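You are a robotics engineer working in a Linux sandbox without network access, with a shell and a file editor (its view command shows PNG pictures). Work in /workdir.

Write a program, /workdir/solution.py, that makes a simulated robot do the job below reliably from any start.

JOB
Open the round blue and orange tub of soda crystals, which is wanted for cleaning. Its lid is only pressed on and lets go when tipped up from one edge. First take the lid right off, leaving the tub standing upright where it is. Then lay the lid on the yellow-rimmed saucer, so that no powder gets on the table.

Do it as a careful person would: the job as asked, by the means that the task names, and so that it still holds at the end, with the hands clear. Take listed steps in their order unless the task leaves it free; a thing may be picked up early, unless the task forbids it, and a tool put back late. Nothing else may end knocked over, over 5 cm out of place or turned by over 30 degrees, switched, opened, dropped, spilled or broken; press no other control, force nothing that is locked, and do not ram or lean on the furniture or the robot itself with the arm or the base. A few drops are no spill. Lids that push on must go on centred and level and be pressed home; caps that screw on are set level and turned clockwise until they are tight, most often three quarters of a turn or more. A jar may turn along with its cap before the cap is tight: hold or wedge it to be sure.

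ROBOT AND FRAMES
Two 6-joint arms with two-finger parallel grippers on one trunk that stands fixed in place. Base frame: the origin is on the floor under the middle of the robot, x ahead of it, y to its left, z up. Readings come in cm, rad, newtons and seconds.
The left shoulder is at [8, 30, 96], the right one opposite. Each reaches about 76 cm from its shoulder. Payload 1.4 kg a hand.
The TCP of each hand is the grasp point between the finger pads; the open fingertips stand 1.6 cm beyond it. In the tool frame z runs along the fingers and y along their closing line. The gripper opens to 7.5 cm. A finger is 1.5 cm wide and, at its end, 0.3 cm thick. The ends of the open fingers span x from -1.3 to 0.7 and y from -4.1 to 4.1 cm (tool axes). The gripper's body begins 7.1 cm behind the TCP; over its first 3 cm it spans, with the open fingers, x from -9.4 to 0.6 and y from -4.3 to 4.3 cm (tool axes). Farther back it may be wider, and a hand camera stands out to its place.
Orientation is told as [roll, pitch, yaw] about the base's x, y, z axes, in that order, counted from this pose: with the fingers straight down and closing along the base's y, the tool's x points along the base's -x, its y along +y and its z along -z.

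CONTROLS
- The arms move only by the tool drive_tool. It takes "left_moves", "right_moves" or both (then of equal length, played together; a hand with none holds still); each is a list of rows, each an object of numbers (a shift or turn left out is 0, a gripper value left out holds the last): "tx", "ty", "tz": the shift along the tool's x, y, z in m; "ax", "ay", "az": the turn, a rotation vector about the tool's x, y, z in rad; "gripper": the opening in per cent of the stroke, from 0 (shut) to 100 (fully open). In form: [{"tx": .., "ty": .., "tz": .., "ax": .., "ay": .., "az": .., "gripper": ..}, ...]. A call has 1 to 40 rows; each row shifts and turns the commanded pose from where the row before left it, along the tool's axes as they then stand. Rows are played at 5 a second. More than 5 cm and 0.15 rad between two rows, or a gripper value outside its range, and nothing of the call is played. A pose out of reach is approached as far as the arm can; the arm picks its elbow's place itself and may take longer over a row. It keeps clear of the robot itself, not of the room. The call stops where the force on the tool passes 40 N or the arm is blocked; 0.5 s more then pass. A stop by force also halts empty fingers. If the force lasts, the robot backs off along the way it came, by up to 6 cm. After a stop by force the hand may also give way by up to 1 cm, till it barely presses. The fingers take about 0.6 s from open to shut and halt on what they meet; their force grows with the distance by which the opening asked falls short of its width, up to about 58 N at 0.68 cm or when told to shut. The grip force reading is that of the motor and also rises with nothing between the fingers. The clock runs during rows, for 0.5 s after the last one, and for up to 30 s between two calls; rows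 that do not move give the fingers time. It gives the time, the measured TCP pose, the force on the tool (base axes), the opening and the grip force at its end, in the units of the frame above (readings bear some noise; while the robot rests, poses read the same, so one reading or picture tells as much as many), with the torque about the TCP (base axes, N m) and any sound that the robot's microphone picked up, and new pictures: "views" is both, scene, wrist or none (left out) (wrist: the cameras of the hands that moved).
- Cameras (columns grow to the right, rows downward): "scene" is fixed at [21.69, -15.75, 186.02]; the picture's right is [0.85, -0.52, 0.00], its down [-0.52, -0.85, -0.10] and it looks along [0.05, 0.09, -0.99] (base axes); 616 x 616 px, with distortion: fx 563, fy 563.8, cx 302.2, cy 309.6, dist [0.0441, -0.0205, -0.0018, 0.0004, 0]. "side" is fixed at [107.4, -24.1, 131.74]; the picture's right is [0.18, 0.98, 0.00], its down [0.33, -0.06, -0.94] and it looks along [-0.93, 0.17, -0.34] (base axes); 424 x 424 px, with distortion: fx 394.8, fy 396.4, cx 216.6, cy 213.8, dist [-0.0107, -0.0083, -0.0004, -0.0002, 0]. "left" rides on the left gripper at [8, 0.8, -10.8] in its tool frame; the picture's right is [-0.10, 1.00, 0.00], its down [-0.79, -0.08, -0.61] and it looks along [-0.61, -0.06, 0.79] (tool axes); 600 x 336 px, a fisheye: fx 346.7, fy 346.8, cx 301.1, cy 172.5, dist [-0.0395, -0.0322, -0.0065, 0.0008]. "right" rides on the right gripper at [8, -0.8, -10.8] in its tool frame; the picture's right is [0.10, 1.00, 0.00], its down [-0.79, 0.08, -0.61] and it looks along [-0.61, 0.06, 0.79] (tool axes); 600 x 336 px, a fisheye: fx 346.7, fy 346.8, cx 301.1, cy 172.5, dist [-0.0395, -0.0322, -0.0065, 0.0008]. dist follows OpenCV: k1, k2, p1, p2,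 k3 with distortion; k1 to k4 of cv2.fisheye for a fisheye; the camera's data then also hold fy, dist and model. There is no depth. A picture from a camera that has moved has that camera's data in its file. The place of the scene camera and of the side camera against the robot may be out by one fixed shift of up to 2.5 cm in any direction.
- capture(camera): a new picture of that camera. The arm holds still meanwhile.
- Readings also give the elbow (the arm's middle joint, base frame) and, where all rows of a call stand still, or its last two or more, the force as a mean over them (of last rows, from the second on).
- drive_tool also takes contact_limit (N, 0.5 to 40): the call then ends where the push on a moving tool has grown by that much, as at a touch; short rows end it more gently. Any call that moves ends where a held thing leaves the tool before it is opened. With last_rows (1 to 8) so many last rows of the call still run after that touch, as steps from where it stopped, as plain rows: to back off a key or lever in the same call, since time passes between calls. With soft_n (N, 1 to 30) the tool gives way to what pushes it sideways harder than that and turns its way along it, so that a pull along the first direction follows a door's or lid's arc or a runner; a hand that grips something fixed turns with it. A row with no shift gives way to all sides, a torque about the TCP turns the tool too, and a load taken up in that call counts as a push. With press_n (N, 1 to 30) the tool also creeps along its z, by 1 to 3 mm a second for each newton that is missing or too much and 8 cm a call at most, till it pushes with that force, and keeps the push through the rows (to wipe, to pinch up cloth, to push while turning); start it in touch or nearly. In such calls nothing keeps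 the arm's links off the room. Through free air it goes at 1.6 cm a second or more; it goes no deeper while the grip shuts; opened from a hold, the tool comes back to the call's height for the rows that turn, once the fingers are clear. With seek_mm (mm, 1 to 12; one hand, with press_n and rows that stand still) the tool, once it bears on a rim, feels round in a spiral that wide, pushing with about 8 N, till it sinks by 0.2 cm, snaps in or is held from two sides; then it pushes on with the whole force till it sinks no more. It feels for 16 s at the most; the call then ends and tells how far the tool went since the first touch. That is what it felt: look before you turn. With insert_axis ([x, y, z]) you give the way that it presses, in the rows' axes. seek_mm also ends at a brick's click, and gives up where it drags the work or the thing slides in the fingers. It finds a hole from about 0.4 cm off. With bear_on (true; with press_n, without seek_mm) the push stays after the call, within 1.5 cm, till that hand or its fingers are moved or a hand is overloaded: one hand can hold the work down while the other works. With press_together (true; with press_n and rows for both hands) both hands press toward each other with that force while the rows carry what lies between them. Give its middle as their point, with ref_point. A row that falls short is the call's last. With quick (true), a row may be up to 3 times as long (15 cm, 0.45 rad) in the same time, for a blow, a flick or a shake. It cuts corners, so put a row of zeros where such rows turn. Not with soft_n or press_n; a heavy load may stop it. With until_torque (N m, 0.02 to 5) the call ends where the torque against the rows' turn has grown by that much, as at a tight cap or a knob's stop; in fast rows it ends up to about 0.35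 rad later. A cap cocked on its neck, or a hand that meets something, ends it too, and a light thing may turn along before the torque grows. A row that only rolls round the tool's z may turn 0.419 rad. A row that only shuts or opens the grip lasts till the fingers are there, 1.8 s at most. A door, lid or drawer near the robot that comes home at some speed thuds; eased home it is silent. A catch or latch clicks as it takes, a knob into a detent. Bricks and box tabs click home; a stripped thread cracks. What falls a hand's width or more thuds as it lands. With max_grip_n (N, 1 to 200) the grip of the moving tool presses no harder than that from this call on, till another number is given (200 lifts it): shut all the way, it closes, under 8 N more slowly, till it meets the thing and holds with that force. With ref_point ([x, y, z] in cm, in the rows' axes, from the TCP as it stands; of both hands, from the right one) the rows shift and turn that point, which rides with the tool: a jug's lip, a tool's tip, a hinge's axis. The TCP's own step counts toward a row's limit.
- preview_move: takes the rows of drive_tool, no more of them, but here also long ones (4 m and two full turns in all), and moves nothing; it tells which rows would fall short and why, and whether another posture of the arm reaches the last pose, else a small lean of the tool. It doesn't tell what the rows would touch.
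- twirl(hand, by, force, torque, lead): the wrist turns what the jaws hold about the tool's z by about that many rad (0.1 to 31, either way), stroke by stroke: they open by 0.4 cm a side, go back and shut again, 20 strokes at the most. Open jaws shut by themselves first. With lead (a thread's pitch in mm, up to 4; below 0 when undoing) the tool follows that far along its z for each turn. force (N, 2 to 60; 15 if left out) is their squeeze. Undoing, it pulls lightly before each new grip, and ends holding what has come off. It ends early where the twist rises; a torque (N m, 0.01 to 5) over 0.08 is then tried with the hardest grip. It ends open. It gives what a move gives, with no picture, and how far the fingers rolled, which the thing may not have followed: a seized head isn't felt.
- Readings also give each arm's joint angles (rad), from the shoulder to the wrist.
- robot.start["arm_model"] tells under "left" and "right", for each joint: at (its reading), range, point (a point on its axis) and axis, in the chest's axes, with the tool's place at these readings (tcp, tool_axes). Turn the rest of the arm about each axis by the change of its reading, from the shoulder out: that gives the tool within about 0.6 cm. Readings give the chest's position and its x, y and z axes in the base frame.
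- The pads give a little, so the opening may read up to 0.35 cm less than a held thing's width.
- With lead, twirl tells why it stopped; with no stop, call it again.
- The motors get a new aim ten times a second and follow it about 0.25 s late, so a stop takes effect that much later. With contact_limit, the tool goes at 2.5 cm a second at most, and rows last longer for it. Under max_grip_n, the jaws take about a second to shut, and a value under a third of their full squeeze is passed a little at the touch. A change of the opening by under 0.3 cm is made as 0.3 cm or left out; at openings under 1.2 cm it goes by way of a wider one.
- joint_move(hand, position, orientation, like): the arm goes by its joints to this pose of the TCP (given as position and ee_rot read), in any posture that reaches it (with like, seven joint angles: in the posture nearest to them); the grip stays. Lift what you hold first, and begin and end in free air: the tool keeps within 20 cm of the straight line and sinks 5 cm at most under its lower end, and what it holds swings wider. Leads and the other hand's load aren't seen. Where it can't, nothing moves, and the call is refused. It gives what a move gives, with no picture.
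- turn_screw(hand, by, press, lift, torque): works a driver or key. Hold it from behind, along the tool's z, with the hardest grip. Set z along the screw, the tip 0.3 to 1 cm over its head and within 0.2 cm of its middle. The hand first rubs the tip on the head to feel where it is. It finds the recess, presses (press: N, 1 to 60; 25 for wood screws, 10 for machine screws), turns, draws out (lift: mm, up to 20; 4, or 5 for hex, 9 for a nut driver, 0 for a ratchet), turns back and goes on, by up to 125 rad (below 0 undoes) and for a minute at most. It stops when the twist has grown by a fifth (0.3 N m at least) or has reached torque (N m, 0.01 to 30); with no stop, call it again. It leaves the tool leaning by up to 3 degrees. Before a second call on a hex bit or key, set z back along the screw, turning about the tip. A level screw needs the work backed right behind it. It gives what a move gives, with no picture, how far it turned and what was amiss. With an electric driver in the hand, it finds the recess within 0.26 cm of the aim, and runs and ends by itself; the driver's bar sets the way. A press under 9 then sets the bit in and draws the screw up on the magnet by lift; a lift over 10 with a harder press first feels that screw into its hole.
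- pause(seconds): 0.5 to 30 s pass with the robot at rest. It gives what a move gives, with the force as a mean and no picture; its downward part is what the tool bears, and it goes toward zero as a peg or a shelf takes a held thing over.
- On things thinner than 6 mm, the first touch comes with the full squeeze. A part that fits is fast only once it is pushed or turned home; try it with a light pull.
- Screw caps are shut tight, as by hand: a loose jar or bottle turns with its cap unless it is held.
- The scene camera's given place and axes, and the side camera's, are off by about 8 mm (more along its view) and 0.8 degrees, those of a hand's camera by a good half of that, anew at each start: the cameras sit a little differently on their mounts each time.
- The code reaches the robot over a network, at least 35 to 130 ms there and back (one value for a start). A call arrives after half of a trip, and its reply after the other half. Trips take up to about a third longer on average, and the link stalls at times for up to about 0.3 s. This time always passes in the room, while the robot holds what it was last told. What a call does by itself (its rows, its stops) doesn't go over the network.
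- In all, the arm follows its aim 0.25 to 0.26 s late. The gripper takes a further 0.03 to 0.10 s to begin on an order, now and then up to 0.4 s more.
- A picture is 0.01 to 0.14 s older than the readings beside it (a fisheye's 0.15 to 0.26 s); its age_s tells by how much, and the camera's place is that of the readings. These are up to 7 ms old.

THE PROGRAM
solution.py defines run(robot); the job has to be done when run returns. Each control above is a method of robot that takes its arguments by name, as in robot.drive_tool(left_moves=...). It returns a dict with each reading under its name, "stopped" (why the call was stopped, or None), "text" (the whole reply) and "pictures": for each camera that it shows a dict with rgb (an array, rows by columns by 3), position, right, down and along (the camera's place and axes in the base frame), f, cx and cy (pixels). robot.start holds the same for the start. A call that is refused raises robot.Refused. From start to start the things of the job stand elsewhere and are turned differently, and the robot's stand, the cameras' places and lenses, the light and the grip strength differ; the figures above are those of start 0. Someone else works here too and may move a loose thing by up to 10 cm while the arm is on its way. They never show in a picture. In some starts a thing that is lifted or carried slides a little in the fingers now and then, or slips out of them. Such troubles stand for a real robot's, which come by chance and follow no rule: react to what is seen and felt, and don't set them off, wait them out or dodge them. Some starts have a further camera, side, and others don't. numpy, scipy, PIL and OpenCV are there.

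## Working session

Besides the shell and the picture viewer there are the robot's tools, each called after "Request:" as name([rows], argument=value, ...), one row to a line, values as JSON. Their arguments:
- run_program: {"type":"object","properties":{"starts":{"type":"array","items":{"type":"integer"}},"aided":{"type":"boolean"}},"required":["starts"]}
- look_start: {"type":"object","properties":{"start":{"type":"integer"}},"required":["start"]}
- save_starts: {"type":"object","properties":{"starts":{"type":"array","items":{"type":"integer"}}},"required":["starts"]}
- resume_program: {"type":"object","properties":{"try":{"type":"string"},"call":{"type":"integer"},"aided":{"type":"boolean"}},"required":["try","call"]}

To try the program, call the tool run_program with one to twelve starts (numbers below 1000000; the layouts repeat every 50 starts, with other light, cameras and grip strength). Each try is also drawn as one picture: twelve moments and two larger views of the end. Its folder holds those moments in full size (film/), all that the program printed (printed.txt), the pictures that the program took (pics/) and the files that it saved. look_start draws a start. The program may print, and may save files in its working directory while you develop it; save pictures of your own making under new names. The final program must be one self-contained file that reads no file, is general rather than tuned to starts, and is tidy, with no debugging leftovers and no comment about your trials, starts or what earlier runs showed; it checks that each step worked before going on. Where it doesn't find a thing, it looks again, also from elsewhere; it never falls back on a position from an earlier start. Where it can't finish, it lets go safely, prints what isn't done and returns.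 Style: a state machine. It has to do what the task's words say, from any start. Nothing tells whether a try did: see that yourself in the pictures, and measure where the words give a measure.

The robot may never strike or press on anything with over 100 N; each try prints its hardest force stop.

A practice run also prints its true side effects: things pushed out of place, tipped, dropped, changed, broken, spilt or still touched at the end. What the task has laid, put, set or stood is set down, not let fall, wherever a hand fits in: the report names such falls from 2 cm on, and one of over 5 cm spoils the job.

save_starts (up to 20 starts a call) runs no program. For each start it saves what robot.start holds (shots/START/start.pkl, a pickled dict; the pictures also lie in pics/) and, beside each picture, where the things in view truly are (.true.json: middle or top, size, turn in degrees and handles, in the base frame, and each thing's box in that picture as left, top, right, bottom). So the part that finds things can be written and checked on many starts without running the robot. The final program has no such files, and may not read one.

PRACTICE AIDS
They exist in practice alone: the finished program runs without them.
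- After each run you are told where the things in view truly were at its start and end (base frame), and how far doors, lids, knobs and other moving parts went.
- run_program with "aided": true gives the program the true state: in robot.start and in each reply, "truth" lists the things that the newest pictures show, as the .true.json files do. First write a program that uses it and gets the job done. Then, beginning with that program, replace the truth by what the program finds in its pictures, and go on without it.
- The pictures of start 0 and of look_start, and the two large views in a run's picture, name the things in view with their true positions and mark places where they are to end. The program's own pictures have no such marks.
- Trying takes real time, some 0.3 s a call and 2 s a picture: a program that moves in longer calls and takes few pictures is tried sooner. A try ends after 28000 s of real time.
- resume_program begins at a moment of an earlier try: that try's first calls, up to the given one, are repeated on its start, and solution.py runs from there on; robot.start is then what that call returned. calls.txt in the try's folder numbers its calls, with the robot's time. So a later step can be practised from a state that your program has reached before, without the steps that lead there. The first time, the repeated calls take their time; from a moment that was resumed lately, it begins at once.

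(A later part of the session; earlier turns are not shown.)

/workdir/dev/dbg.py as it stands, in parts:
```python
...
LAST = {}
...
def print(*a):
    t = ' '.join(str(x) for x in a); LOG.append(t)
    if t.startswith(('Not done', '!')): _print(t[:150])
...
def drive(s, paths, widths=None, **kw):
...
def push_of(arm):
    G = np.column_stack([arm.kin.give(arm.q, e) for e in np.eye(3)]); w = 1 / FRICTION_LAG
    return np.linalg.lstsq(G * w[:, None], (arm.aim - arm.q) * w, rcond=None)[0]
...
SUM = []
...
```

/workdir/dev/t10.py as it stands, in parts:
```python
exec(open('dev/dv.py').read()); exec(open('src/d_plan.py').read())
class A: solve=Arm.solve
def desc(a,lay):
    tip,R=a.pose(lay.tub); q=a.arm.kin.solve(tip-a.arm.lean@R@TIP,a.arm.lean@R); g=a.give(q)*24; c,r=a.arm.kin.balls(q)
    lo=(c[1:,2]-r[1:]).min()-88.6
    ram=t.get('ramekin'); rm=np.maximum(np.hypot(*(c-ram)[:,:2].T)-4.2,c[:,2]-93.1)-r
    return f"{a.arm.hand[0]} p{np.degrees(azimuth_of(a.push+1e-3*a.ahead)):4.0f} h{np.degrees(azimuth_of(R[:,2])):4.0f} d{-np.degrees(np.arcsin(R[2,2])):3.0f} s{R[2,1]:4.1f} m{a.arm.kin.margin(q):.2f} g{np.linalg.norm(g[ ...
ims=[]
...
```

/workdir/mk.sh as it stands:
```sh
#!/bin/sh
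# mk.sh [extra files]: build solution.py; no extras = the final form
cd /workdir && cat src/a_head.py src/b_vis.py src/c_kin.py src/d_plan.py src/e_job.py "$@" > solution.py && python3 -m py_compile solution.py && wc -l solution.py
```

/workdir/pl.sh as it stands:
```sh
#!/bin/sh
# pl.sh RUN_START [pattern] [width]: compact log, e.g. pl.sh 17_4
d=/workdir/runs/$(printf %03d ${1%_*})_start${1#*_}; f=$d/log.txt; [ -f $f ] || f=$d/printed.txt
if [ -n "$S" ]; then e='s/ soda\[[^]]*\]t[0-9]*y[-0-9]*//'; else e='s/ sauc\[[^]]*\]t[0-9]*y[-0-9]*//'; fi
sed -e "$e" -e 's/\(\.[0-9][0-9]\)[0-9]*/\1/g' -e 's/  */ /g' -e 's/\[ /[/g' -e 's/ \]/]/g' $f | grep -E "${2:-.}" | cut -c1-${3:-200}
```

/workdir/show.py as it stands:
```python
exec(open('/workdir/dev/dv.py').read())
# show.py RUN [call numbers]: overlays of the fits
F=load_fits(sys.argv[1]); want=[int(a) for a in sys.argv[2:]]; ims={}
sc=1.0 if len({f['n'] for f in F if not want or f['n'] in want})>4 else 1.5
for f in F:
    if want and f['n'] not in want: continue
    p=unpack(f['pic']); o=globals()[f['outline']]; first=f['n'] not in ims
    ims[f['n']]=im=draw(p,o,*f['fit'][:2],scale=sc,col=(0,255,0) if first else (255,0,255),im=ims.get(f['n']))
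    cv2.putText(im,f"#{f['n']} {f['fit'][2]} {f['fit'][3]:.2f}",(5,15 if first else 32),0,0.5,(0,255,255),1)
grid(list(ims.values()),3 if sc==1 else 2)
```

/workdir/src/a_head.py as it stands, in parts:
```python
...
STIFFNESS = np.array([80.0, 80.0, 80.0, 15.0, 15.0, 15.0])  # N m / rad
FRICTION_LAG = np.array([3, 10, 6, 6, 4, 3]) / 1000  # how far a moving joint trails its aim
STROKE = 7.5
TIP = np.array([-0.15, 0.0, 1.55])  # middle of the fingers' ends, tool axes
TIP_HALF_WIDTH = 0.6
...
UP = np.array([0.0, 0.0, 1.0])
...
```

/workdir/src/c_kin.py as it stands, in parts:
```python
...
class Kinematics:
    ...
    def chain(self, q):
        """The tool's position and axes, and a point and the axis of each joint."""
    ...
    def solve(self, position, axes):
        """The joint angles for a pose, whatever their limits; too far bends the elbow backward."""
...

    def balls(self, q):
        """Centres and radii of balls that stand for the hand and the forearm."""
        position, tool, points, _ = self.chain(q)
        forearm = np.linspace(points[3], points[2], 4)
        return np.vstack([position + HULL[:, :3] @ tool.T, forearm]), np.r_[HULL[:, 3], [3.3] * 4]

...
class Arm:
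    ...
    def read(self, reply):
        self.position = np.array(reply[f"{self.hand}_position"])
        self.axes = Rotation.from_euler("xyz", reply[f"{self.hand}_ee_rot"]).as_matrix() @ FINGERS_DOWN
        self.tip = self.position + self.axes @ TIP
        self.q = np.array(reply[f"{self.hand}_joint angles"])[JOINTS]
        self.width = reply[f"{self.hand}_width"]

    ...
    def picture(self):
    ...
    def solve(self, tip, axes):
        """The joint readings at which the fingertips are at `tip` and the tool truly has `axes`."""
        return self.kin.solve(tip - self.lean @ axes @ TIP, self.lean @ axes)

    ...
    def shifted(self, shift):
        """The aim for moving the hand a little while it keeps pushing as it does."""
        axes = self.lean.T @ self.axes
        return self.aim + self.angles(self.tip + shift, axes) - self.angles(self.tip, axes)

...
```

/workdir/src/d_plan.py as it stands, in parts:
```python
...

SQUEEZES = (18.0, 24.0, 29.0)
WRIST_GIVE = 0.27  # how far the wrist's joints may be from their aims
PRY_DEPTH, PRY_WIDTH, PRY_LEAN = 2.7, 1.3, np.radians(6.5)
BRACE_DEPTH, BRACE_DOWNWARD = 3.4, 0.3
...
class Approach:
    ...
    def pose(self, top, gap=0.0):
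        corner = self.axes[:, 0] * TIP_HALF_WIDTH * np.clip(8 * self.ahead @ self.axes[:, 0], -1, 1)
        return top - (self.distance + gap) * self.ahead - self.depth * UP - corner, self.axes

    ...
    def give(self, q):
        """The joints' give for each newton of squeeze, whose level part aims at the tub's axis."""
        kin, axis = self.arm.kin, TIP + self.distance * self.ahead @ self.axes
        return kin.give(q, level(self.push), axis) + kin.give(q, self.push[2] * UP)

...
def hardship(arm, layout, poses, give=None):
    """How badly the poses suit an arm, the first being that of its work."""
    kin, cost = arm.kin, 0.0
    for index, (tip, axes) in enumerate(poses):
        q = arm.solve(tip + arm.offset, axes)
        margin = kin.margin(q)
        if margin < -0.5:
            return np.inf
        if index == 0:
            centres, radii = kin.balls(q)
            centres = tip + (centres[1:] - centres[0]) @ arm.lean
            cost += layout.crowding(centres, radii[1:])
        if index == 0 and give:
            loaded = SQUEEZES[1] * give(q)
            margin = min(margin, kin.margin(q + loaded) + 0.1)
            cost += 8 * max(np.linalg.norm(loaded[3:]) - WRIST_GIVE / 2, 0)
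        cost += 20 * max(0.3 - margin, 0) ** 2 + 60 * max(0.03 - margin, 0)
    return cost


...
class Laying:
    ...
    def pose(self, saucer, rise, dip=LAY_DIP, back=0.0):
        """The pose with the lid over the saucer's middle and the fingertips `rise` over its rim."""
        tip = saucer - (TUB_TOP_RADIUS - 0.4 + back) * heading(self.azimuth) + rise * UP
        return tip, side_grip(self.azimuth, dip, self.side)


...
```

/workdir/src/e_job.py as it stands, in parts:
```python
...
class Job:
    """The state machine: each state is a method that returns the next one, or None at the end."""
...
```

```bash
cd /workdir; for s in 1 15 5; do echo "== $s"; ./pl.sh 29_$s 'PLAN|SQUEEZE|POPPED|lid_gap|^pry|w[234]\.[0-9]+ F' 170 | tail -42 | sed 's/soda\[[^]]*\]/T/'; done
```

```text
== 1
 PLAN [48.09 -17.76 98.33] [40.64 17.61 89.13] left in -95 hd -85 dip -4 s0.96 off[0. 0. 0.] | right in 75 hd 75 dip 36 s0.00 off[0. 0. 0.] [np.float64(0.2), np.float64(0
 PLAN [48.09 -17.76 98.33] [40.64 17.61 89.13] left in -102 hd -92 dip -4 s0.96 off[-1.31 -1.32 2.62] | right in 78 hd 78 dip 36 s0.00 off[-0.46 -0.27 1.59] [np.float64(0
 SQUEEZE 6 [(array([0., -8., 0.]), np.float64(0.01)), (array([1., 6., -2.]), np.float64(0.04))]
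pry
 #26 t38 | l [48.58 -13.79 99.06] e[2.06 1.89 0.29] w2.05 F[-1 7 1] m0.30 Tt0y86 lid[47.8,-18.2,99.2]t0y86
 lid_gap -2.22e-16
 #28 t39 | l [48.59 -13.81 98.82] e[2.07 1.87 -0.24] w2.61 F[0 7 0] m0.30 Tt0y86 lid[47.9,-18.2,99.2]t0y86
 lid_gap -2.22e-16
 #30 t40 | l [48.6 -13.85 98.56] e[2.08 1.83 -0.79] w3.28 F[2 6 -3] m0.30 Tt0y86 lid[47.9,-18.3,99.2]t0y86
 lid_gap -2.22e-16
 #32 t42 | l [48.61 -13.88 98.3] e[2.08 1.8 -1.34] w3.83 F[2 6 -3] m0.30 Tt0y86 lid[47.9,-18.3,99.2]t0y86
 lid_gap -0.04
 #34 t44 | l [48.67 -13.85 98.47] e[2.15 1.82 -1.47] w4.54 F[3 7 -3] m0.30 Tt0y86 lid[47.9,-18.4,99.5]t2y84
 lid_gap 0.35
 POPPED True 6
== 15
 PLAN [54.21 -14.46 99.66] [51.85 19.34 90.46] left in -102 hd -82 dip -1 s0.96 off[0. 0. 0.] | right in 78 hd 78 dip 36 s0.00 off[0. 0. 0.] [np.float64(0.2), np.float64(
 PLAN [54.21 -14.46 99.66] [51.85 19.34 90.46] left in -95 hd -85 dip -4 s0.96 off[-3.33 -1.02 1.39] | right in 75 hd 75 dip 36 s0.00 off[-1.93 0.77 -0.71] [np.float64(0.
 SQUEEZE 6 [(array([1., -9., -0.]), np.float64(0.02)), (array([2., 8., -3.]), np.float64(0.05))]
pry
 #18 t31 | l [51.88 -10.02 98.66] e[1.93 2.23 0.24] w2.07 F[-2 9 0] m0.33 Tt0y-45 lid[52.0,-14.5,99.2]t0y-45
 lid_gap -0.04
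 #20 t33 | l [51.95 -10. 98.81] e[2. 2.24 0.09] w2.69 F[0 7 -1] m0.33 Tt0y-45 lid[52.0,-14.5,99.2]t0y-45
 lid_gap -0.04
 #22 t34 | l [51.96 -10.01 98.65] e[2.01 2.23 -0.36] w3.23 F[0 7 -2] m0.35 Tt0y-45 lid[52.0,-14.5,99.2]t0y-45
 lid_gap -0.04
 #24 t36 | l [52.04 -10.06 98.35] e[2.09 2.18 -0.94] w3.88 F[2 6 -2] m0.37 Tt0y-45 lid[52.1,-14.5,99.2]t0y-45
 lid_gap -0.04
 #26 t38 | l [52.03 -10.04 98.27] e[2.08 2.2 -1.32] w4.49 F[0 8 -2] m0.37 Tt0y-45 lid[52.1,-14.5,99.5]t2y-45
 lid_gap 0.39
 POPPED True 6
== 5
 #26 t36 | l [46.64 -16.77 97.88] e[2.24 1.94 -0.56] w3.23 F[1 8 -2] m0.30 Tt0y-122 lid[46.5,-22.0,99.2]t0y-122
 lid_gap -0.04
 #28 t38 | l [46.68 -16.85 97.56] e[2.28 1.86 -1.16] w3.91 F[3 7 -3] m0.33 Tt0y-122 lid[46.5,-22.0,99.2]t0y-122
 lid_gap -0.04
 #30 t39 | l [46.61 -16.86 97.3] e[2.22 1.84 -1.71] w4.48 F[2 7 -3] m0.34 Tt0y-122 lid[46.6,-22.0,99.2]t0y-122
 lid_gap -0.04
 POPPED False 6
 SQUEEZE 9 [(array([-1., -11., -0.]), np.float64(0.05)), (array([2., 11., -3.]), np.float64(0.08))]
pry
 #52 t59 | l [47.08 -17.13 98.1] e[3.29 2.69 0.34] w2.05 F[-1 12 0] m0.30 Tt0y-126 lid[46.8,-22.2,99.2]t0y-126
 lid_gap -0.04
 #54 t60 | l [47.12 -17.12 98.2] e[3.32 2.7 0.14] w2.66 F[2 10 -2] m0.30 Tt0y-126 lid[46.8,-22.2,99.2]t0y-126
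 lid_gap -0.04
 #56 t61 | l [47.12 -17.18 97.93] e[3.32 2.64 -0.42] w3.19 F[2 11 -1] m0.32 Tt0y-126 lid[46.9,-22.2,99.2]t0y-126
 lid_gap -0.04
 #58 t62 | l [47.12 -17.26 97.66] e[3.32 2.56 -0.97] w3.84 F[4 9 -2] m0.35 Tt0y-126 lid[46.9,-22.3,99.2]t0y-126
 lid_gap -0.04
 #60 t64 | l [47.08 -17.34 97.33] e[3.29 2.47 -1.59] w4.48 F[5 8 -2] m0.36 Tt0y-125 lid[47.0,-22.3,99.2]t0y-126
 lid_gap -0.04
 POPPED False 9
 SQUEEZE 12 [(array([-1., -14., -1.]), np.float64(0.05)), (array([2., 13., -3.]), np.float64(0.1))]
pry
 #78 t82 | l [47.27 -17.57 98.25] e[4.26 3.35 0.57] w2.05 F[3 14 -1] m0.31 Tt0y-127 lid[47.2,-22.5,99.2]t0y-127
 lid_gap -0.04
 #80 t83 | l [47.31 -17.59 98.23] e[4.29 3.32 0.26] w2.62 F[1 15 -1] m0.31 Tt0y-127 lid[47.2,-22.6,99.2]t0y-127
 lid_gap -0.04
 #82 t85 | l [47.32 -17.63 97.93] e[4.32 3.28 -0.33] w3.23 F[1 14 -1] m0.33 Tt0y-127 lid[47.3,-22.6,99.2]t0y-127
 lid_gap -0.04
 #84 t86 | l [47.32 -17.71 97.64] e[4.31 3.2 -0.91] w3.88 F[4 11 -2] m0.36 Tt0y-127 lid[47.3,-22.6,99.2]t0y-127
 lid_gap -0.04
 #86 t88 | l [47.3 -17.77 97.4] e[4.29 3.13 -1.45] w4.41 F[4 11 -3] m0.37 Tt0y-127 lid[47.4,-22.7,99.2]t0y-127
 lid_gap -0.04
 POPPED False 12
 SQUEEZE 15 [(array([-2., -16., -1.]), np.float64(0.07)), (array([3., 16., -5.]), np.float64(0.12))]
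pry
 #106 t106 | l [47.57 -17.98 98.32] e[5.4 4.14 0.65] w2.05 F[1 18 0] m0.33 Tt0y-129 lid[47.5,-22.8,99.2]t0y-129
 lid_gap -0.04
 #108 t107 | l [47.59 -18.01 98.41] e[5.43 4.11 0.42] w2.62 F[1 16 0] m0.33 Tt0y-129 lid[47.5,-22.9,99.4]t0y-127
 lid_gap 0.11
 #110 t109 | l [47.66 -17.98 98.72] e[5.49 4.13 0.43] w3.31 F[2 16 -1] m0.33 Tt0y-129 lid[47.5,-22.9,99.6]t5y-127
 lid_gap 0.63
 POPPED True 15
```

```bash
cd /workdir; cat > dev/x5.py <<'EOF'
import os, json
def _param():
    P = json.load(open('/workdir/dev/params.json'))
    for i, p in enumerate(P):
        try: os.close(os.open(f'/tmp/claim_{i}', os.O_CREAT | os.O_EXCL)); return p
        except FileExistsError: pass
PAR = {}
_st = Job.sight_tub
def sight_tub(s):
    global PRY_LEAN, PRY_DEPTH
    if not PAR: PAR.update(_param()); print('!', PAR)
    PRY_LEAN = np.radians(PAR['lean']); PRY_DEPTH = PAR.get('depth', 2.7)
    v = _st(s); s.squeezes = list(PAR['Q']); return v
Job.sight_tub = sight_tub
def pry(s):
    arm, width = s.ways[0].arm, PRY_WIDTH; z0 = arm.tip[2]; base = arm.aim; o = []
    for step in PAR.get('steps', (0.8, 0.5, 0.5, 0.5, 0.5, 0.5)):
        width += step
        rise = arm.tip[2] - z0 + (step / 2 if width < 2.2 else 0)
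        arm.aim, keep = base, arm.aim; aim = arm.shifted(UP * rise); arm.aim = keep
        s.arms.drive({arm: [aim]}, {arm: width}, rest=0)
        arm.picture()
        gap = LAST['lid']['centre'][2] - LAST['soda crystals tub']['centre'][2]
        o.append(f"{arm.width:.1f}:{arm.tip[2] - z0 + arm.width / 2 - 0.65:.1f}")
        s.lid_loose = gap > 5.35
        if s.lid_loose: break
    SUM.append(f"Q{s.sq:.0f}({np.linalg.norm(push_of(arm)[:2]):.0f}){'+' if s.lid_loose else '-'}[{o[0]} {o[-1]}]")
    s.arms.drive({arm: []}, {arm: PRY_WIDTH}, rest=0)
    return s.unclamp
Job.pry = pry
_un = Job.unclamp
def unclamp(s):
    if s.lid_loose or not s.squeezes: return None
    return _un(s)
Job.unclamp = unclamp
Job.recover = lambda s: None
EOF
cat > dev/params.json <<'EOF'
[{"lean":6.5,"Q":[18]},{"lean":8.5,"Q":[18]},{"lean":10.5,"Q":[18]},{"lean":12.5,"Q":[18]}]
EOF
rm -f /tmp/claim_*; ./mk.sh dev/dbg.py dev/x5.py
```

```text
1172 solution.py
```

Request:
run_program(starts=[1,1,1,1], aided=true)

```text
start 1: the program ran to its end; ended at 41 s after 32 calls; force stops 0; side effects: tub with lid is still touched; tub with lid/cap is still touched; picture: runs/032_start1/film.png
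truly, at the start (base frame, cm): soda crystals tub middle [47.8, -18.1, 94.0], turned 87.0 degrees; lid middle [47.8, -18.1, 99.2], turned 87.0 degrees; saucer middle [40.7, 16.2, 89.5], turned 47.0 degrees; ramekin middle [53.0, -42.0, 90.9], turned -90.0 degrees; monitor power button middle [40.8, -81.6, 103.6], slid to -0.0 (shut 0.0, open 0.2); round stool seat middle [9.0, -56.0, 64.3], turned to -0.0 degrees (shut -1350.0, open 4050.0)
truly, at the end (base frame, cm): soda crystals tub middle [47.9, -18.3, 94.0], turned 86.0 degrees; lid middle [47.9, -18.3, 99.3], turned 86.0 degrees; saucer middle [40.7, 16.2, 89.5], turned 47.0 degrees; ramekin middle [53.0, -42.0, 90.9], turned -90.0 degrees
truly, parts that move: monitor power button slides from 0 (shut) to 2 (open) mm: -0 at the start, -0 to -0 on the way, -0 at the end; round stool seat turns from -1350 (shut) to 4050 (open) degrees: -0 at the start, -0 to -0 on the way, -0 at the end
! {'lean': 6.5, 'Q': [18]}
! Q18(18)+[2.0:0.7 2.6:1.1]
```

```bash
cd /workdir; ./pl.sh 32_1 . 200 | tail -42 | sed 's/soda\[[^]]*\]/T/'; python3 show.py 26_1 29 31 33 35
```

```text
 fit tub [48.02 -19.17 101.07] d[-0.04 -0.22 -0.05] n[-6.54 1.95] 210 0.97
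 locate [46.91 -18.83 100.91]
 #8 cap right Tt0y87 lid[47.8,-18.1,99.2]t0y87
 fit tub [48.24 -18.57 100.18] d[-0.03 0.04 -0.2] n[-7.1 2.71] 238 0.99
 locate [47.68 -18.36 100.11]
 #9 t24 | l [49.27 -10.87 98.1] e[0. 0.34 0.29] w1.30 F[-3 2 2] m0.25 | r [46.23 -24.89 96.22] e[0.04 0.01 0.67] w7.51 F[-4 2 0] m0.41 Tt0y87 lid[47.8,-18.1,99.2]t0y87
clamp
 #10 cap left Tt0y87 lid[47.8,-18.1,99.2]t0y87
 fit tub [46.27 -19.01 101.28] d[-0.32 -0.27 0.38] n[-6.6 1.86] 130 0.85
 locate [46.64 -19.12 101.33]
 #11 t25 | l [48.69 -12.2 98.01] e[-0.04 0.24 -1.19] w1.30 F[1 1 -3] m0.27 Tt0y87 lid[47.8,-18.1,99.2]t0y87
 #12 t26 | l [48.89 -12.02 98.27] e[0.03 -0.11 -0.91] w1.30 F[4 -2 -3] m0.28 Tt0y87 lid[47.8,-18.1,99.2]t0y87
 #13 cap left Tt0y87 lid[47.8,-18.1,99.2]t0y87
 fit tub [46.45 -18.78 101.43] d[0.15 0.23 0.15] n[-6.69 1.99] 121 0.83
 locate [46.82 -18.89 101.46]
 #14 t27 | l [48.93 -11.87 98.48] e[-0.12 -0.1 -0.75] w1.30 F[1 -1 -2] m0.26 Tt0y87 lid[47.8,-18.1,99.2]t0y87
 #15 cap right Tt0y87 lid[47.8,-18.1,99.2]t0y87
 fit tub [47.07 -17.75 100.32] d[-0.13 0.43 0.37] n[-7.64 1.55] 118 0.89
 locate [47.63 -17.86 100.36]
 #16 t28 | r [46.3 -23.66 96.3] e[0.08 -0.15 -0.38] w7.51 F[4 -2 -1] m0.40 Tt0y87 lid[47.8,-18.1,99.2]t0y87
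 #17 cap right Tt0y87 lid[47.8,-18.1,99.2]t0y87
 fit tub [47.07 -17.73 100.58] d[-0.01 0.02 0.23] n[-7.64 1.22] 105 0.84
 locate [47.64 -17.82 100.56]
 #18 t30 | r [46.26 -23.63 96.75] e[-0.08 0.04 -0.53] w7.51 F[2 -1 -2] m0.39 Tt0y87 lid[47.8,-18.1,99.2]t0y87
 #19 t31 | l [48.8 -12.61 98.8] e[-0.01 0.28 0.58] w1.30 F[-4 2 2] m0.28 | r [46.56 -22.72 96.87] e[0.11 -0.02 -0.05] w7.51 F[4 -2 0] m0.39 Tt0y87 lid[47.8,-18.1,99.2]t0y87
 #20 t32 | l [48.77 -12.86 98.53] e[0.19 0.06 0.45] w1.30 F[1 0 1] m0.29 Tt0y87 lid[47.8,-18.1,99.2]t0y87
 #21 t33 | l [48.55 -13.53 98.5] e[0.02 0.37 0.38] w1.30 F[-3 3 2] m0.30 | r [46.8 -22.03 96.63] e[0.15 -0.26 -0.14] w7.51 F[4 -2 1] m0.40 Tt0y86 lid[47.8,-18.1,99.2]t0y86
 #22 t34 | l [48.49 -13.69 98.49] e[0.99 1.08 0.38] w1.30 F[-5 7 3] m0.30 | r [46.75 -21.98 96.6] e[0.27 -1.07 -0.15] w7.51 F[-1 -1 -1] m0.41 Tt0y86 lid[47.8,-18.2,99.2]t0y86
 #23 t35 | l [48.39 -13.76 98.55] e[1.94 1.86 0.45] w1.30 F[2 6 -1] m0.30 | r [46.74 -21.85 96.56] e[0.44 -1.79 -0.19] w7.51 F[-1 -5 0] m0.41 Tt0y86 lid[47.8,-18.2,99.2]t0y86
 #24 t36 | l [48.3 -13.85 98.49] e[2.9 2.58 0.39] w1.30 F[-5 14 3] m0.30 | r [46.74 -21.73 96.55] e[0.63 -2.51 -0.21] w7.51 F[-1 -9 1] m0.41 Tt0y86 lid[47.8,-18.2,99.2]t0y86
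 #25 t36 | l [48.21 -13.97 98.51] e[3.87 3.24 0.42] w1.30 F[-3 16 2] m0.30 | r [46.73 -21.65 96.54] e[0.83 -3.26 -0.24] w7.51 F[-2 -10 1] m0.41 Tt0y86 lid[47.8,-18.2,99.2]t0y86
 #26 t37 | l [48.12 -14.08 98.55] e[4.85 3.89 0.48] w1.28 F[-2 17 3] m0.30 | r [46.73 -21.59 96.5] e[1.05 -4.02 -0.3] w7.51 F[-8 -10 1] m0.41 Tt0y86 lid[47.9,-18.2,99.2]t0y86
 #27 t38 | l [48.03 -14.18 98.58] e[5.84 4.51 0.51] w1.28 F[3 18 2] m0.30 | r [46.75 -21.53 96.49] e[1.3 -4.76 -0.32] w7.51 F[-7 -13 2] m0.41 Tt0y86 lid[47.9,-18.2,99.2]t0y86
 SQUEEZE 18 [(array([-3., -17., -1.]), np.float64(0.07)), (array([3., 16., -4.]), np.float64(0.12))]
pry
 #28 t39 | l [48.12 -14.18 98.94] e[5.92 4.51 0.46] w2.05 F[3 18 -2] m0.30 Tt0y86 lid[47.9,-18.3,99.2]t0y86
 #29 cap left Tt0y86 lid[47.9,-18.3,99.2]t0y86
 #30 t40 | l [48.17 -14.19 99.02] e[5.97 4.5 0.58] w2.63 F[3 18 1] m0.30 Tt0y86 lid[47.9,-18.2,99.4]t1y85
 #31 cap left Tt0y86 lid[47.9,-18.2,99.4]t1y85
 #32 t41 | l [48.1 -14.26 98.39] e[5.91 4.43 -0.04] w1.31 F[4 18 1] m0.30 Tt0y86 lid[47.9,-18.3,99.3]t0y86
unclamp
! Q18(18)+[2.0:0.7 2.6:1.1]
```

View /workdir/v/a.png

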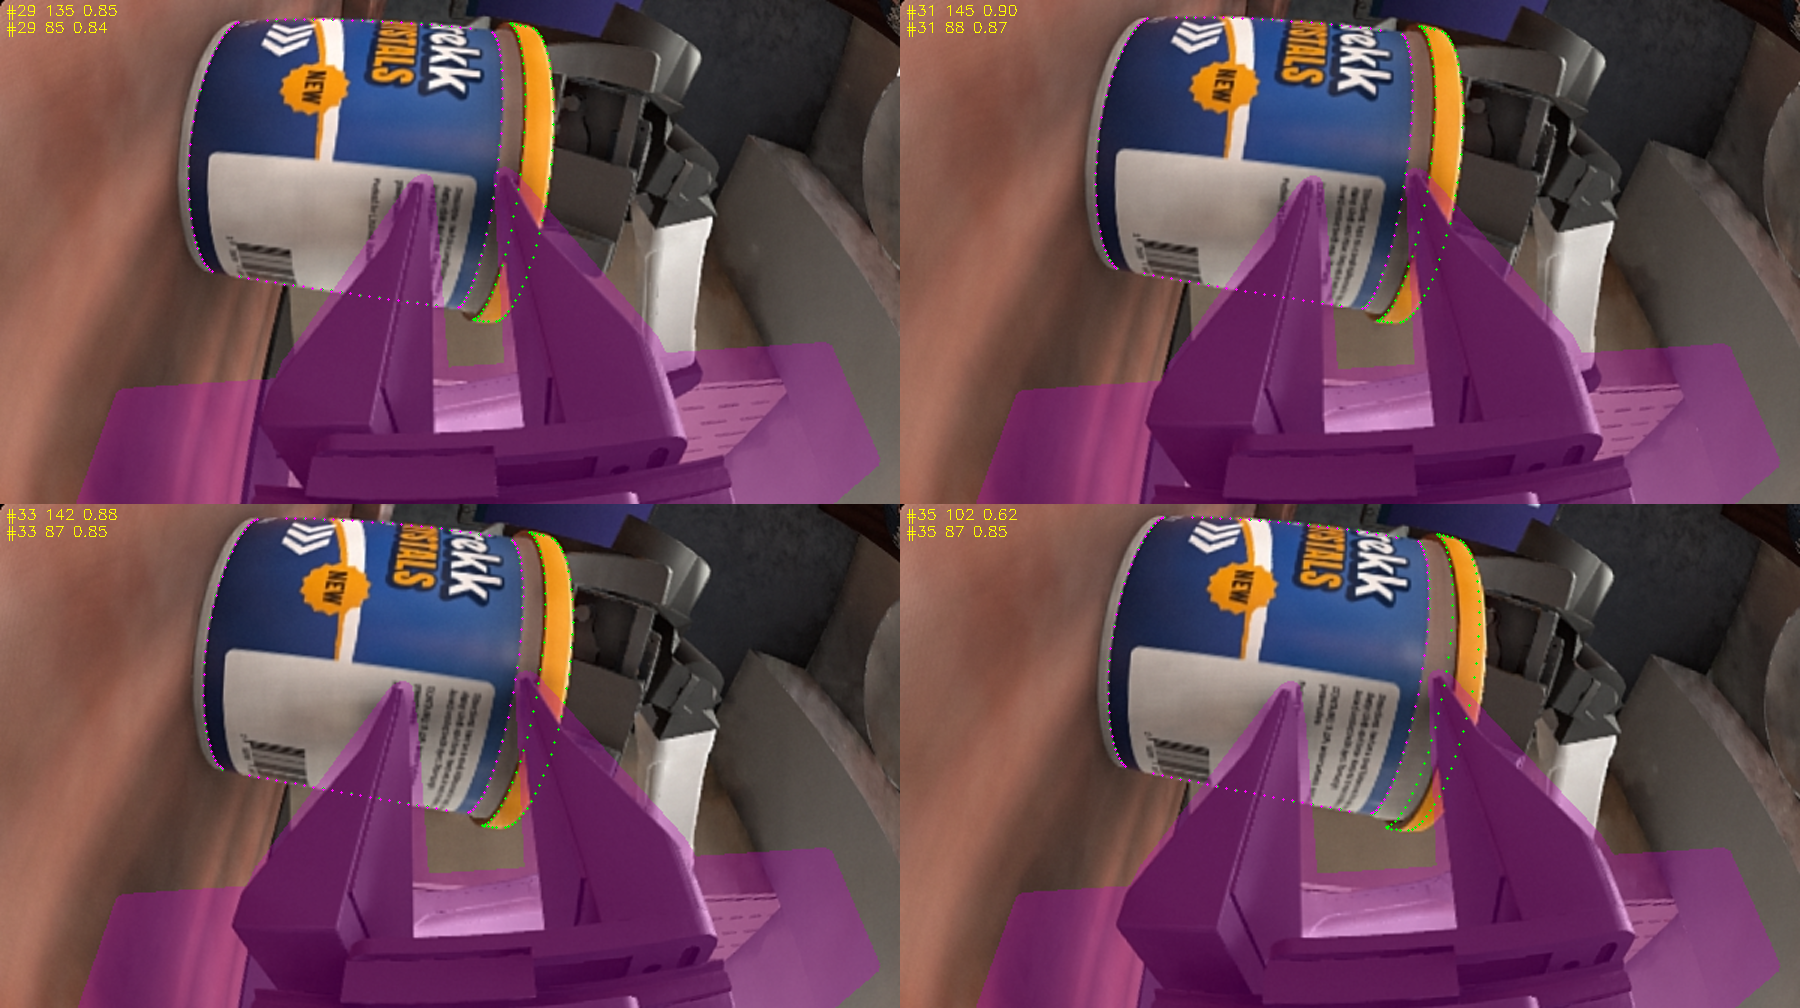

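```bash
cd /workdir; python3 - <<'EOF'
s=open('dev/x5.py').read()
s=s.replace("""    P = json.load(open('/workdir/dev/params.json'))
    for i, p in enumerate(P):
        try: os.close(os.open(f'/tmp/claim_{i}', os.O_CREAT | os.O_EXCL)); return p
        except FileExistsError: pass
""","""    return json.load(open('/workdir/dev/params.json'))
""").replace("; print('!', PAR)","")
open('dev/x5.py','w').write(s)
EOF
echo '{"lean":6.5,"Q":[6,9,12,15,18,22],"steps":[0.5,1.8]}' > dev/params.json; ./mk.sh dev/dbg.py dev/x5.py
```

```text
1169 solution.py
```

Request:
run_program(starts=[5,9,20,0,12], aided=true)

```text
start 5: the program ran to its end; ended at 77 s after 70 calls; force stops 0; side effects: tub with lid is still touched; picture: runs/033_start5/film.png
truly, at the start (base frame, cm): soda crystals tub middle [46.1, -21.7, 94.0], turned -121.0 degrees; lid middle [46.1, -21.7, 99.2], turned -121.0 degrees; saucer middle [53.1, 19.9, 89.5], turned 148.0 degrees; monitor power button middle [40.8, -76.6, 103.6], slid to -0.0 (shut 0.0, open 0.2); ramekin middle [57.7, -37.0, 90.9], turned -90.0 degrees; round stool seat middle [9.0, -51.0, 64.3], turned to -0.0 degrees (shut -1350.0, open 4050.0)
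truly, at the end (base frame, cm): soda crystals tub middle [47.1, -22.6, 94.0], turned -127.0 degrees; lid middle [47.1, -22.6, 99.3], turned -127.0 degrees; saucer middle [53.1, 19.9, 89.5], turned 148.0 degrees; ramekin middle [57.7, -37.0, 90.9], turned -90.0 degrees
truly, parts that move: monitor power button slides from 0 (shut) to 2 (open) mm: -0 at the start, -0 to -0 on the way, -0 at the end; round stool seat turns from -1350 (shut) to 4050 (open) degrees: -0 at the start, -0 to -0 on the way, -0 at the end
! Q6(9)-[1.8:0.5 3.6:0.9] Q9(10)-[1.8:0.5 3.6:1.0] Q12(13)+[1.8:0.5 3.6:1.0]

start 9: the program ran to its end; ended at 38 s after 28 calls; force stops 0; side effects: tub with lid is still touched; picture: runs/033_start9/film.png
truly, at the start (base frame, cm): soda crystals tub middle [53.3, -12.0, 94.0], turned 154.0 degrees; lid middle [53.3, -12.0, 99.2], turned 154.0 degrees; saucer middle [41.7, 7.6, 89.5], turned -49.0 degrees; monitor power button middle [40.8, -81.6, 103.6], slid to -0.0 (shut 0.0, open 0.2); ramekin middle [65.0, -45.7, 90.9], turned -90.0 degrees; round stool seat middle [9.0, -56.0, 64.3], turned to -0.0 degrees (shut -1350.0, open 4050.0)
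truly, at the end (base frame, cm): soda crystals tub middle [53.3, -12.1, 94.0], turned 154.0 degrees; lid middle [53.3, -12.1, 99.3], turned 152.0 degrees; saucer middle [41.7, 7.6, 89.5], turned -49.0 degrees; ramekin middle [65.0, -45.7, 90.9], turned -90.0 degrees
truly, parts that move: monitor power button slides from 0 (shut) to 2 (open) mm: -0 at the start, -0 to -0 on the way, -0 at the end; round stool seat turns from -1350 (shut) to 4050 (open) degrees: -0 at the start, -0 to -0 on the way, -0 at the end
! Q6(8)+[1.8:0.4 3.6:1.7]

start 20: the program ran to its end; ended at 55 s after 44 calls; force stops 0; side effects: tub with lid is still touched; picture: runs/033_start20/film.png
truly, at the start (base frame, cm): soda crystals tub middle [54.6, -16.8, 94.0], turned 36.0 degrees; lid middle [54.6, -16.8, 99.2], turned 36.0 degrees; saucer middle [59.3, 23.1, 89.5], turned -125.0 degrees; round stool seat middle [14.0, -51.0, 64.3], turned to -0.0 degrees (shut -1350.0, open 4050.0); ramekin middle [70.0, -31.4, 90.9], turned -90.0 degrees
truly, at the end (base frame, cm): soda crystals tub middle [55.1, -17.2, 94.0], turned 34.0 degrees; lid middle [55.2, -17.2, 99.3], turned 34.0 degrees; saucer middle [59.3, 23.1, 89.5], turned -125.0 degrees; ramekin middle [70.0, -31.4, 90.9], turned -90.0 degrees
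truly, parts that move: round stool seat turns from -1350 (shut) to 4050 (open) degrees: -0 at the start, -0 to -0 on the way, -0 at the end
! Q6(8)-[1.8:0.4 3.6:0.8] Q9(10)+[1.8:0.4 3.5:1.6]

start 0: the program ran to its end; ended at 112 s after 113 calls; force stops 0; side effects: tub with lid is still touched; tub with lid/cap is still touched; picture: runs/033_start0/film.png
truly, at the start (base frame, cm): soda crystals tub middle [42.8, -0.7, 94.0], turned -33.0 degrees; lid middle [42.8, -0.7, 99.2], turned -33.0 degrees; saucer middle [39.6, 17.7, 89.5], turned 117.0 degrees; monitor power button middle [40.8, -76.6, 103.6], slid to -0.0 (shut 0.0, open 0.2); round stool seat middle [9.0, -51.0, 64.3], turned to -0.0 degrees (shut -1350.0, open 4050.0); ramekin middle [65.0, -31.8, 90.9], turned -90.0 degrees
truly, at the end (base frame, cm): soda crystals tub middle [44.6, -1.3, 94.0], turned -45.0 degrees; lid middle [44.6, -1.3, 99.5], turned -46.0 degrees; saucer middle [39.6, 17.7, 89.5], turned 117.0 degrees; ramekin middle [65.0, -31.8, 90.9], turned -90.0 degrees
truly, parts that move: monitor power button slides from 0 (shut) to 2 (open) mm: -0 at the start, -0 to -0 on the way, -0 at the end; round stool seat turns from -1350 (shut) to 4050 (open) degrees: -0 at the start, -0 to -0 on the way, -0 at the end
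! Q6(8)-[1.8:0.5 3.6:1.0] Q9(10)-[1.8:0.4 3.6:1.1] Q12(13)-[1.8:0.5 3.6:1.1] Q15(14)-[1.8:0.5 3.6:0.7] Q18(18)+[1.8:0.5 3.5:1.8]

start 12: the program ran to its end; ended at 34 s after 24 calls; force stops 0; side effects: tub with lid is still touched; tub with lid/cap is still touched; picture: runs/033_start12/film.png
truly, at the start (base frame, cm): soda crystals tub middle [49.5, -17.0, 94.0], turned 157.0 degrees; lid middle [49.5, -17.0, 99.2], turned 157.0 degrees; saucer middle [40.5, 14.5, 89.5], turned -116.0 degrees; monitor power button middle [40.8, -76.6, 103.6], slid to -0.0 (shut 0.0, open 0.2); round stool seat middle [9.0, -51.0, 64.3], turned to -0.0 degrees (shut -1350.0, open 4050.0); ramekin middle [65.0, -45.2, 90.9], turned -90.0 degrees
truly, at the end (base frame, cm): soda crystals tub middle [49.7, -17.2, 94.0], turned 156.0 degrees; lid middle [49.7, -17.2, 99.4], turned 155.0 degrees; saucer middle [40.5, 14.5, 89.5], turned -116.0 degrees; ramekin middle [65.0, -45.2, 90.9], turned -90.0 degrees
truly, parts that move: monitor power button slides from 0 (shut) to 2 (open) mm: -0 at the start, -0 to -0 on the way, -0 at the end; round stool seat turns from -1350 (shut) to 4050 (open) degrees: -0 at the start, -0 to -0 on the way, -0 at the end
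! Q6(10)+[1.8:0.5 3.6:1.5]
```

```bash
cd /workdir
python3 - <<'EOF'
import re
s=open('src/c_kin.py').read()
s=s.replace('''    def balls(self, q):''','''    def strain(self, q, aim):
        """How hard the arm is held off its aim; at 1 the robot would take it for blocked."""
        position, _, points, axes = self.chain(q)
        levers, lag = np.cross(axes, position - points), self.pose(aim)[0] - position
        force = 100 * np.linalg.solve(levers.T @ (levers / STIFFNESS[:, None]), lag)
        return max(np.linalg.norm(lag) / LAG_LIMIT, np.sqrt(np.linalg.norm(force) / FORCE_LIMIT))

    def balls(self, q):''')
open('src/c_kin.py','w').write(s)
s=open('src/a_head.py').read()
s=s.replace("STROKE = 7.5\n","LAG_LIMIT, FORCE_LIMIT = 10.5, 35.0\nSTROKE = 7.5\n")
open('src/a_head.py','w').write(s)
s=open('src/d_plan.py').read()
s=s.replace('''SQUEEZES = (18.0, 24.0, 29.0)
WRIST_GIVE = 0.27  # how far the wrist's joints may be from their aims
''','''ATTEMPTS = ((12.0, 2.0, 1.8), (18.0, 3.5, 2.2), (25.0, 4.5, 2.6))  # squeeze, lift, opening stroke
''')
s=s.replace('''            loaded = SQUEEZES[1] * give(q)
            margin = min(margin, kin.margin(q + loaded) + 0.1)
            cost += 8 * max(np.linalg.norm(loaded[3:]) - WRIST_GIVE / 2, 0)
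''','''            squeeze = ATTEMPTS[1][0]
            loaded = q + squeeze * give(q)
            margin = min(margin, kin.margin(loaded) + 0.1)
            cost += 0.02 * max(ATTEMPTS[2][0] - squeeze / kin.strain(q, loaded), 0) ** 2
''')
open('src/d_plan.py','w').write(s)
s=open('dev/t10.py').read()
s=s.replace("g=a.give(q)*24;","g=a.give(q)*18;").replace("g{np.linalg.norm(g[3:]):.2f}","Q{18/a.arm.kin.strain(q,q+g):.0f}")
open('dev/t10.py','w').write(s)
EOF
LEAN=0.05 python3 dev/t10.py
```

```text
 0 [43. -1.] l p-102 h -72 d  3 s 1.0 m0.28 Q27 c0.3 lo4.2 ram 37 | r p  78 h  78 d 36 s 0.0 m0.56 Q25 c0.0 lo5.3 ram 23 | l h -68 d  2 s-1.0 m0.36 lay-50 c0.8 2s
 1 [ 48. -18.] l p -95 h -85 d -4 s 1.0 m0.35 Q25 c0.1 lo3.0 ram 24 | r p  85 h  75 d 36 s 0.0 m0.40 Q26 c0.0 lo5.3 ram  5 | r h  45 d  2 s 1.0 m0.26 lay70 c0.0 1s
 2 [ 68. -23.] l p -88 h -68 d -3 s 1.0 m0.06 Q13 c5.0 lo3.1 ram123 | r p  92 h  54 d 36 s 0.0 m0.32 Q17 c1.3 lo5.1 ram132 | r h -30 d  2 s 1.0 m0.43 lay20 c0.0 1s
 3 [ 69. -21.] l p -88 h -68 d -3 s 1.0 m0.06 Q14 c4.4 lo3.1 ram121 | r p  92 h  54 d 36 s 0.0 m0.20 Q16 c1.7 lo5.0 ram130 | l h -68 d  2 s 1.0 m0.34 lay0 c0.0 1s
 4 [ 36. -20.] l p-102 h -72 d  3 s 1.0 m0.37 Q25 c0.3 lo4.2 ram 26 | r p  78 h  78 d 36 s 0.0 m0.38 Q26 c0.0 lo5.3 ram 14 | l h -90 d  2 s-1.0 m0.41 lay-70 c0.0 1s
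 5 [ 46. -22.] l p -95 h -85 d -5 s 1.0 m0.31 Q25 c0.0 lo2.8 ram 18 | r p  85 h  75 d 36 s 0.0 m0.38 Q25 c0.0 lo5.3 ram  7 | l h -82 d  2 s-1.0 m0.46 lay-40 c0.0 1s
 6 [68. 13.] r p  92 h  63 d -6 s-1.0 m0.59 Q15 c2.2 lo1.8 ram124 | l p -87 h -58 d 36 s 0.0 m0.38 Q17 c1.2 lo5.1 ram130 | r h  -7 d  2 s 1.0 m0.37 lay50 c0.0 1s
 7 [ 51. -11.] l p -88 h -58 d  3 s 1.0 m0.41 Q23 c0.4 lo4.0 ram 34 | r p  92 h  82 d 36 s 0.0 m0.41 Q25 c0.0 lo5.4 ram 15 | l h -75 d  2 s-1.0 m0.40 lay-50 c0.0 1s
 8 [ 52. -18.] l p -95 h -75 d -6 s-1.0 m0.36 Q25 c0.4 lo1.6 ram135 | r p  85 h  75 d 36 s 0.0 m0.40 Q25 c0.0 lo5.3 ram143 | r h  45 d  2 s 1.0 m0.33 lay90 c0.0 1s
 9 [ 53. -12.] l p -95 h -85 d -4 s 1.0 m0.28 Q24 c0.5 lo3.0 ram 35 | r p  85 h  85 d 36 s 0.0 m0.40 Q25 c0.0 lo5.4 ram 13 | l h -75 d  2 s-1.0 m0.40 lay-60 c0.0 1s
10 [ 61. -14.] l p -95 h -75 d -6 s-1.0 m0.22 Q21 c1.1 lo1.4 ram 30 | r p  85 h  75 d 36 s 0.0 m0.26 Q22 c0.2 lo5.3 ram  8 | l h -75 d  2 s-1.0 m0.39 lay-50 c0.0 1s
11 [65. -3.] l p -95 h -65 d -2 s-1.0 m0.29 Q20 c1.4 lo2.3 ram126 | r p  85 h  65 d 36 s 0.0 m0.34 Q19 c0.6 lo5.2 ram131 | l h -68 d  2 s-1.0 m0.34 lay0 c0.0 1s
12 [ 50. -17.] l p -95 h -85 d -4 s 1.0 m0.36 Q25 c0.1 lo3.1 ram 31 | r p  85 h  75 d 36 s 0.0 m0.40 Q26 c0.0 lo5.3 ram 16 | r h  45 d  2 s 1.0 m0.28 lay50 c0.1 1s
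13 [ 52. -13.] l p -80 h -50 d -2 s 1.0 m0.27 Q24 c0.6 lo3.3 ram 27 | r p 100 h  80 d 36 s 0.0 m0.41 Q25 c0.0 lo5.4 ram  8 | l h -75 d  2 s-1.0 m0.41 lay-50 c0.0 1s
14 [60. -5.] l p -95 h -75 d -1 s 1.0 m0.31 Q20 c0.6 lo3.5 ram 32 | r p  85 h  75 d 36 s 0.0 m0.49 Q23 c0.1 lo5.3 ram 10 | r h  -7 d  2 s 1.0 m0.37 lay40 c0.1 1s
15 [ 52. -14.] l p -88 h -78 d -4 s 1.0 m0.32 Q26 c0.1 lo3.0 ram 25 | r p  92 h  82 d 36 s 0.0 m0.39 Q25 c0.0 lo5.4 ram 12 | l h -75 d  2 s-1.0 m0.44 lay-30 c0.0 1s
16 [ 51. -14.] l p -95 h -85 d -4 s 1.0 m0.33 Q25 c0.1 lo3.0 ram 32 | r p  85 h  85 d 36 s 0.0 m0.39 Q25 c0.0 lo5.4 ram 14 | l h -75 d  2 s-1.0 m0.44 lay-40 c0.0 1s
17 [61. -7.] l p -95 h -65 d -6 s-1.0 m0.33 Q21 c0.7 lo1.5 ram 32 | r p  85 h  75 d 36 s 0.0 m0.33 Q22 c0.2 lo5.3 ram  9 | r h -15 d  2 s 1.0 m0.39 lay60 c0.1 1s
18 [54. -5.] l p -95 h -65 d -6 s-1.0 m0.26 Q26 c0.6 lo1.4 ram136 | r p  85 h  85 d 36 s 0.0 m0.44 Q26 c0.0 lo5.4 ram139 | l h -68 d  2 s-1.0 m0.40 lay-30 c0.0 2s
19 [60. -8.] l p -88 h -68 d -6 s 1.0 m0.28 Q20 c0.7 lo1.4 ram131 | r p  92 h  72 d 36 s 0.0 m0.48 Q21 c0.3 lo5.3 ram135 | l h -68 d  2 s-1.0 m0.44 lay-10 c0.0 1s
20 [ 55. -17.] l p -88 h -78 d -5 s 1.0 m0.36 Q24 c0.0 lo2.6 ram 20 | r p  92 h  72 d 36 s 0.0 m0.42 Q25 c0.0 lo5.3 ram 11 | l h -75 d  2 s-1.0 m0.46 lay0 c0.0 1s
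21 [ 72. -11.] l p -95 h -65 d -2 s 1.0 m0.24 Q13 c2.7 lo3.4 ram 31 | r p  85 h  55 d 28 s 0.0 m0.22 Q16 c1.8 lo3.0 ram 16 | l h -52 d  2 s-1.0 m0.36 lay-60 c0.0 0s
22 [ 46. -11.] l p -65 h -85 d -3 s-1.0 m0.28 Q25 c0.2 lo3.2 ram 32 | r p 115 h  85 d 36 s 0.0 m0.40 Q25 c0.0 lo5.4 ram 18 | l h -75 d  2 s-1.0 m0.43 lay-40 c0.0 2s
23 [56. -9.] l p -88 h -78 d -4 s 1.0 m0.33 Q25 c0.1 lo3.0 ram133 | r p  92 h  82 d 36 s 0.0 m0.42 Q24 c0.0 lo5.4 ram138 | r h  45 d  2 s 1.0 m0.37 lay40 c0.2 1s
24 [ 38. -17.] l p -72 h -93 d -3 s-1.0 m0.28 Q25 c0.2 lo3.3 ram 32 | r p 107 h  77 d 36 s 0.0 m0.39 Q26 c0.0 lo5.3 ram 18 | l h -82 d  2 s-1.0 m0.47 lay-50 c0.0 1s
25 [60. -7.] l p -80 h -50 d -2 s 1.0 m0.35 Q21 c0.6 lo3.3 ram 29 | r p 100 h  80 d 36 s 0.0 m0.22 Q20 c0.7 lo5.4 ram  6 | l h -75 d  2 s 1.0 m0.37 lay-30 c0.0 1s
26 [ 63. -20.] l p -88 h -78 d -4 s 1.0 m0.47 Q19 c0.8 lo3.0 ram 17 | r p  92 h  63 d 36 s 0.0 m0.46 Q19 c0.6 lo5.1 ram  7 | r h -23 d  2 s-1.0 m0.38 lay10 c0.0 1s
27 [ 54. -11.] l p -65 h -75 d -5 s-1.0 m0.35 Q25 c0.1 lo2.8 ram137 | r p 115 h  85 d 36 s 0.0 m0.40 Q22 c0.2 lo5.4 ram140 | l h -75 d  2 s-1.0 m0.38 lay-40 c0.0 1s
28 [ 44. -16.] l p -95 h -65 d  3 s 1.0 m0.38 Q24 c0.3 lo4.1 ram 37 | r p  85 h  85 d 36 s 0.0 m0.39 Q25 c0.0 lo5.4 ram 20 | l h -82 d  2 s-1.0 m0.39 lay-60 c0.2 1s
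29 [ 58. -20.] l p -88 h -68 d -6 s-1.0 m0.39 Q24 c0.3 lo1.6 ram 19 | r p  92 h  72 d 36 s 0.0 m0.40 Q23 c0.1 lo5.3 ram  8 | l h -82 d  2 s 1.0 m0.40 lay-30 c0.0 1s
30 [ 38. -20.] l p -80 h -90 d -4 s-1.0 m0.33 Q25 c0.1 lo2.3 ram 27 | r p 100 h  80 d 36 s 0.0 m0.38 Q26 c0.0 lo5.3 ram 12 | l h -90 d  2 s-1.0 m0.38 lay-40 c0.0 2s
31 [ 66. -12.] l p -88 h -78 d -4 s 1.0 m0.35 Q18 c1.0 lo3.0 ram 28 | r p  92 h  63 d 36 s 0.0 m0.31 Q17 c1.1 lo5.1 ram  7 | r h -15 d  2 s-1.0 m0.43 lay60 c0.0 1s
32 [ 54. -13.] l p -88 h -58 d -6 s-1.0 m0.29 Q27 c0.3 lo1.6 ram 27 | r p  92 h  82 d 36 s 0.0 m0.40 Q25 c0.0 lo5.4 ram 12 | l h -82 d  2 s 1.0 m0.36 lay-20 c0.0 1s
33 [ 40. -12.] l p-102 h -72 d  3 s 1.0 m0.32 Q26 c0.3 lo4.2 ram 32 | r p  78 h  78 d 36 s 0.0 m0.44 Q26 c0.0 lo5.3 ram 13 | l h -82 d  2 s-1.0 m0.36 lay-60 c0.3 2s
34 [50.  5.] l p -95 h -65 d  3 s 1.0 m0.33 Q26 c0.4 lo4.1 ram 40 | r p  85 h  85 d 36 s 0.0 m0.52 Q26 c0.0 lo5.4 ram 21 | l h -52 d  2 s-1.0 m0.33 lay-40 c0.0 2s
35 [ 39. -16.] l p-110 h -90 d -1 s 1.0 m0.35 Q25 c0.0 lo3.7 ram 32 | r p  70 h  70 d 36 s 0.0 m0.43 Q26 c0.0 lo5.2 ram 17 | l h -82 d  2 s-1.0 m0.45 lay-50 c0.2 1s<string>:93: RuntimeWarning: divide by zero encountered in scalar divide
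/workdir/dev/t10.py:7: RuntimeWarning: divide by zero encountered in scalar divide
  return f"{a.arm.hand[0]} p{np.degrees(azimuth_of(a.push+1e-3*a.ahead)):4.0f} h{np.degrees(azimuth_of(R[:,2])):4.0f} d{-np.degrees(np.arcsin(R[2,2])):3.0f} s{R[2,1]:4.1f} m{a.arm.kin.margin(q):.2f} Q{18/a.arm.kin.strain(q,q+g):.0f} c{a.hardship(lay):.1f} lo{lo:.1f} ram{rm.min():3.0f}"
```

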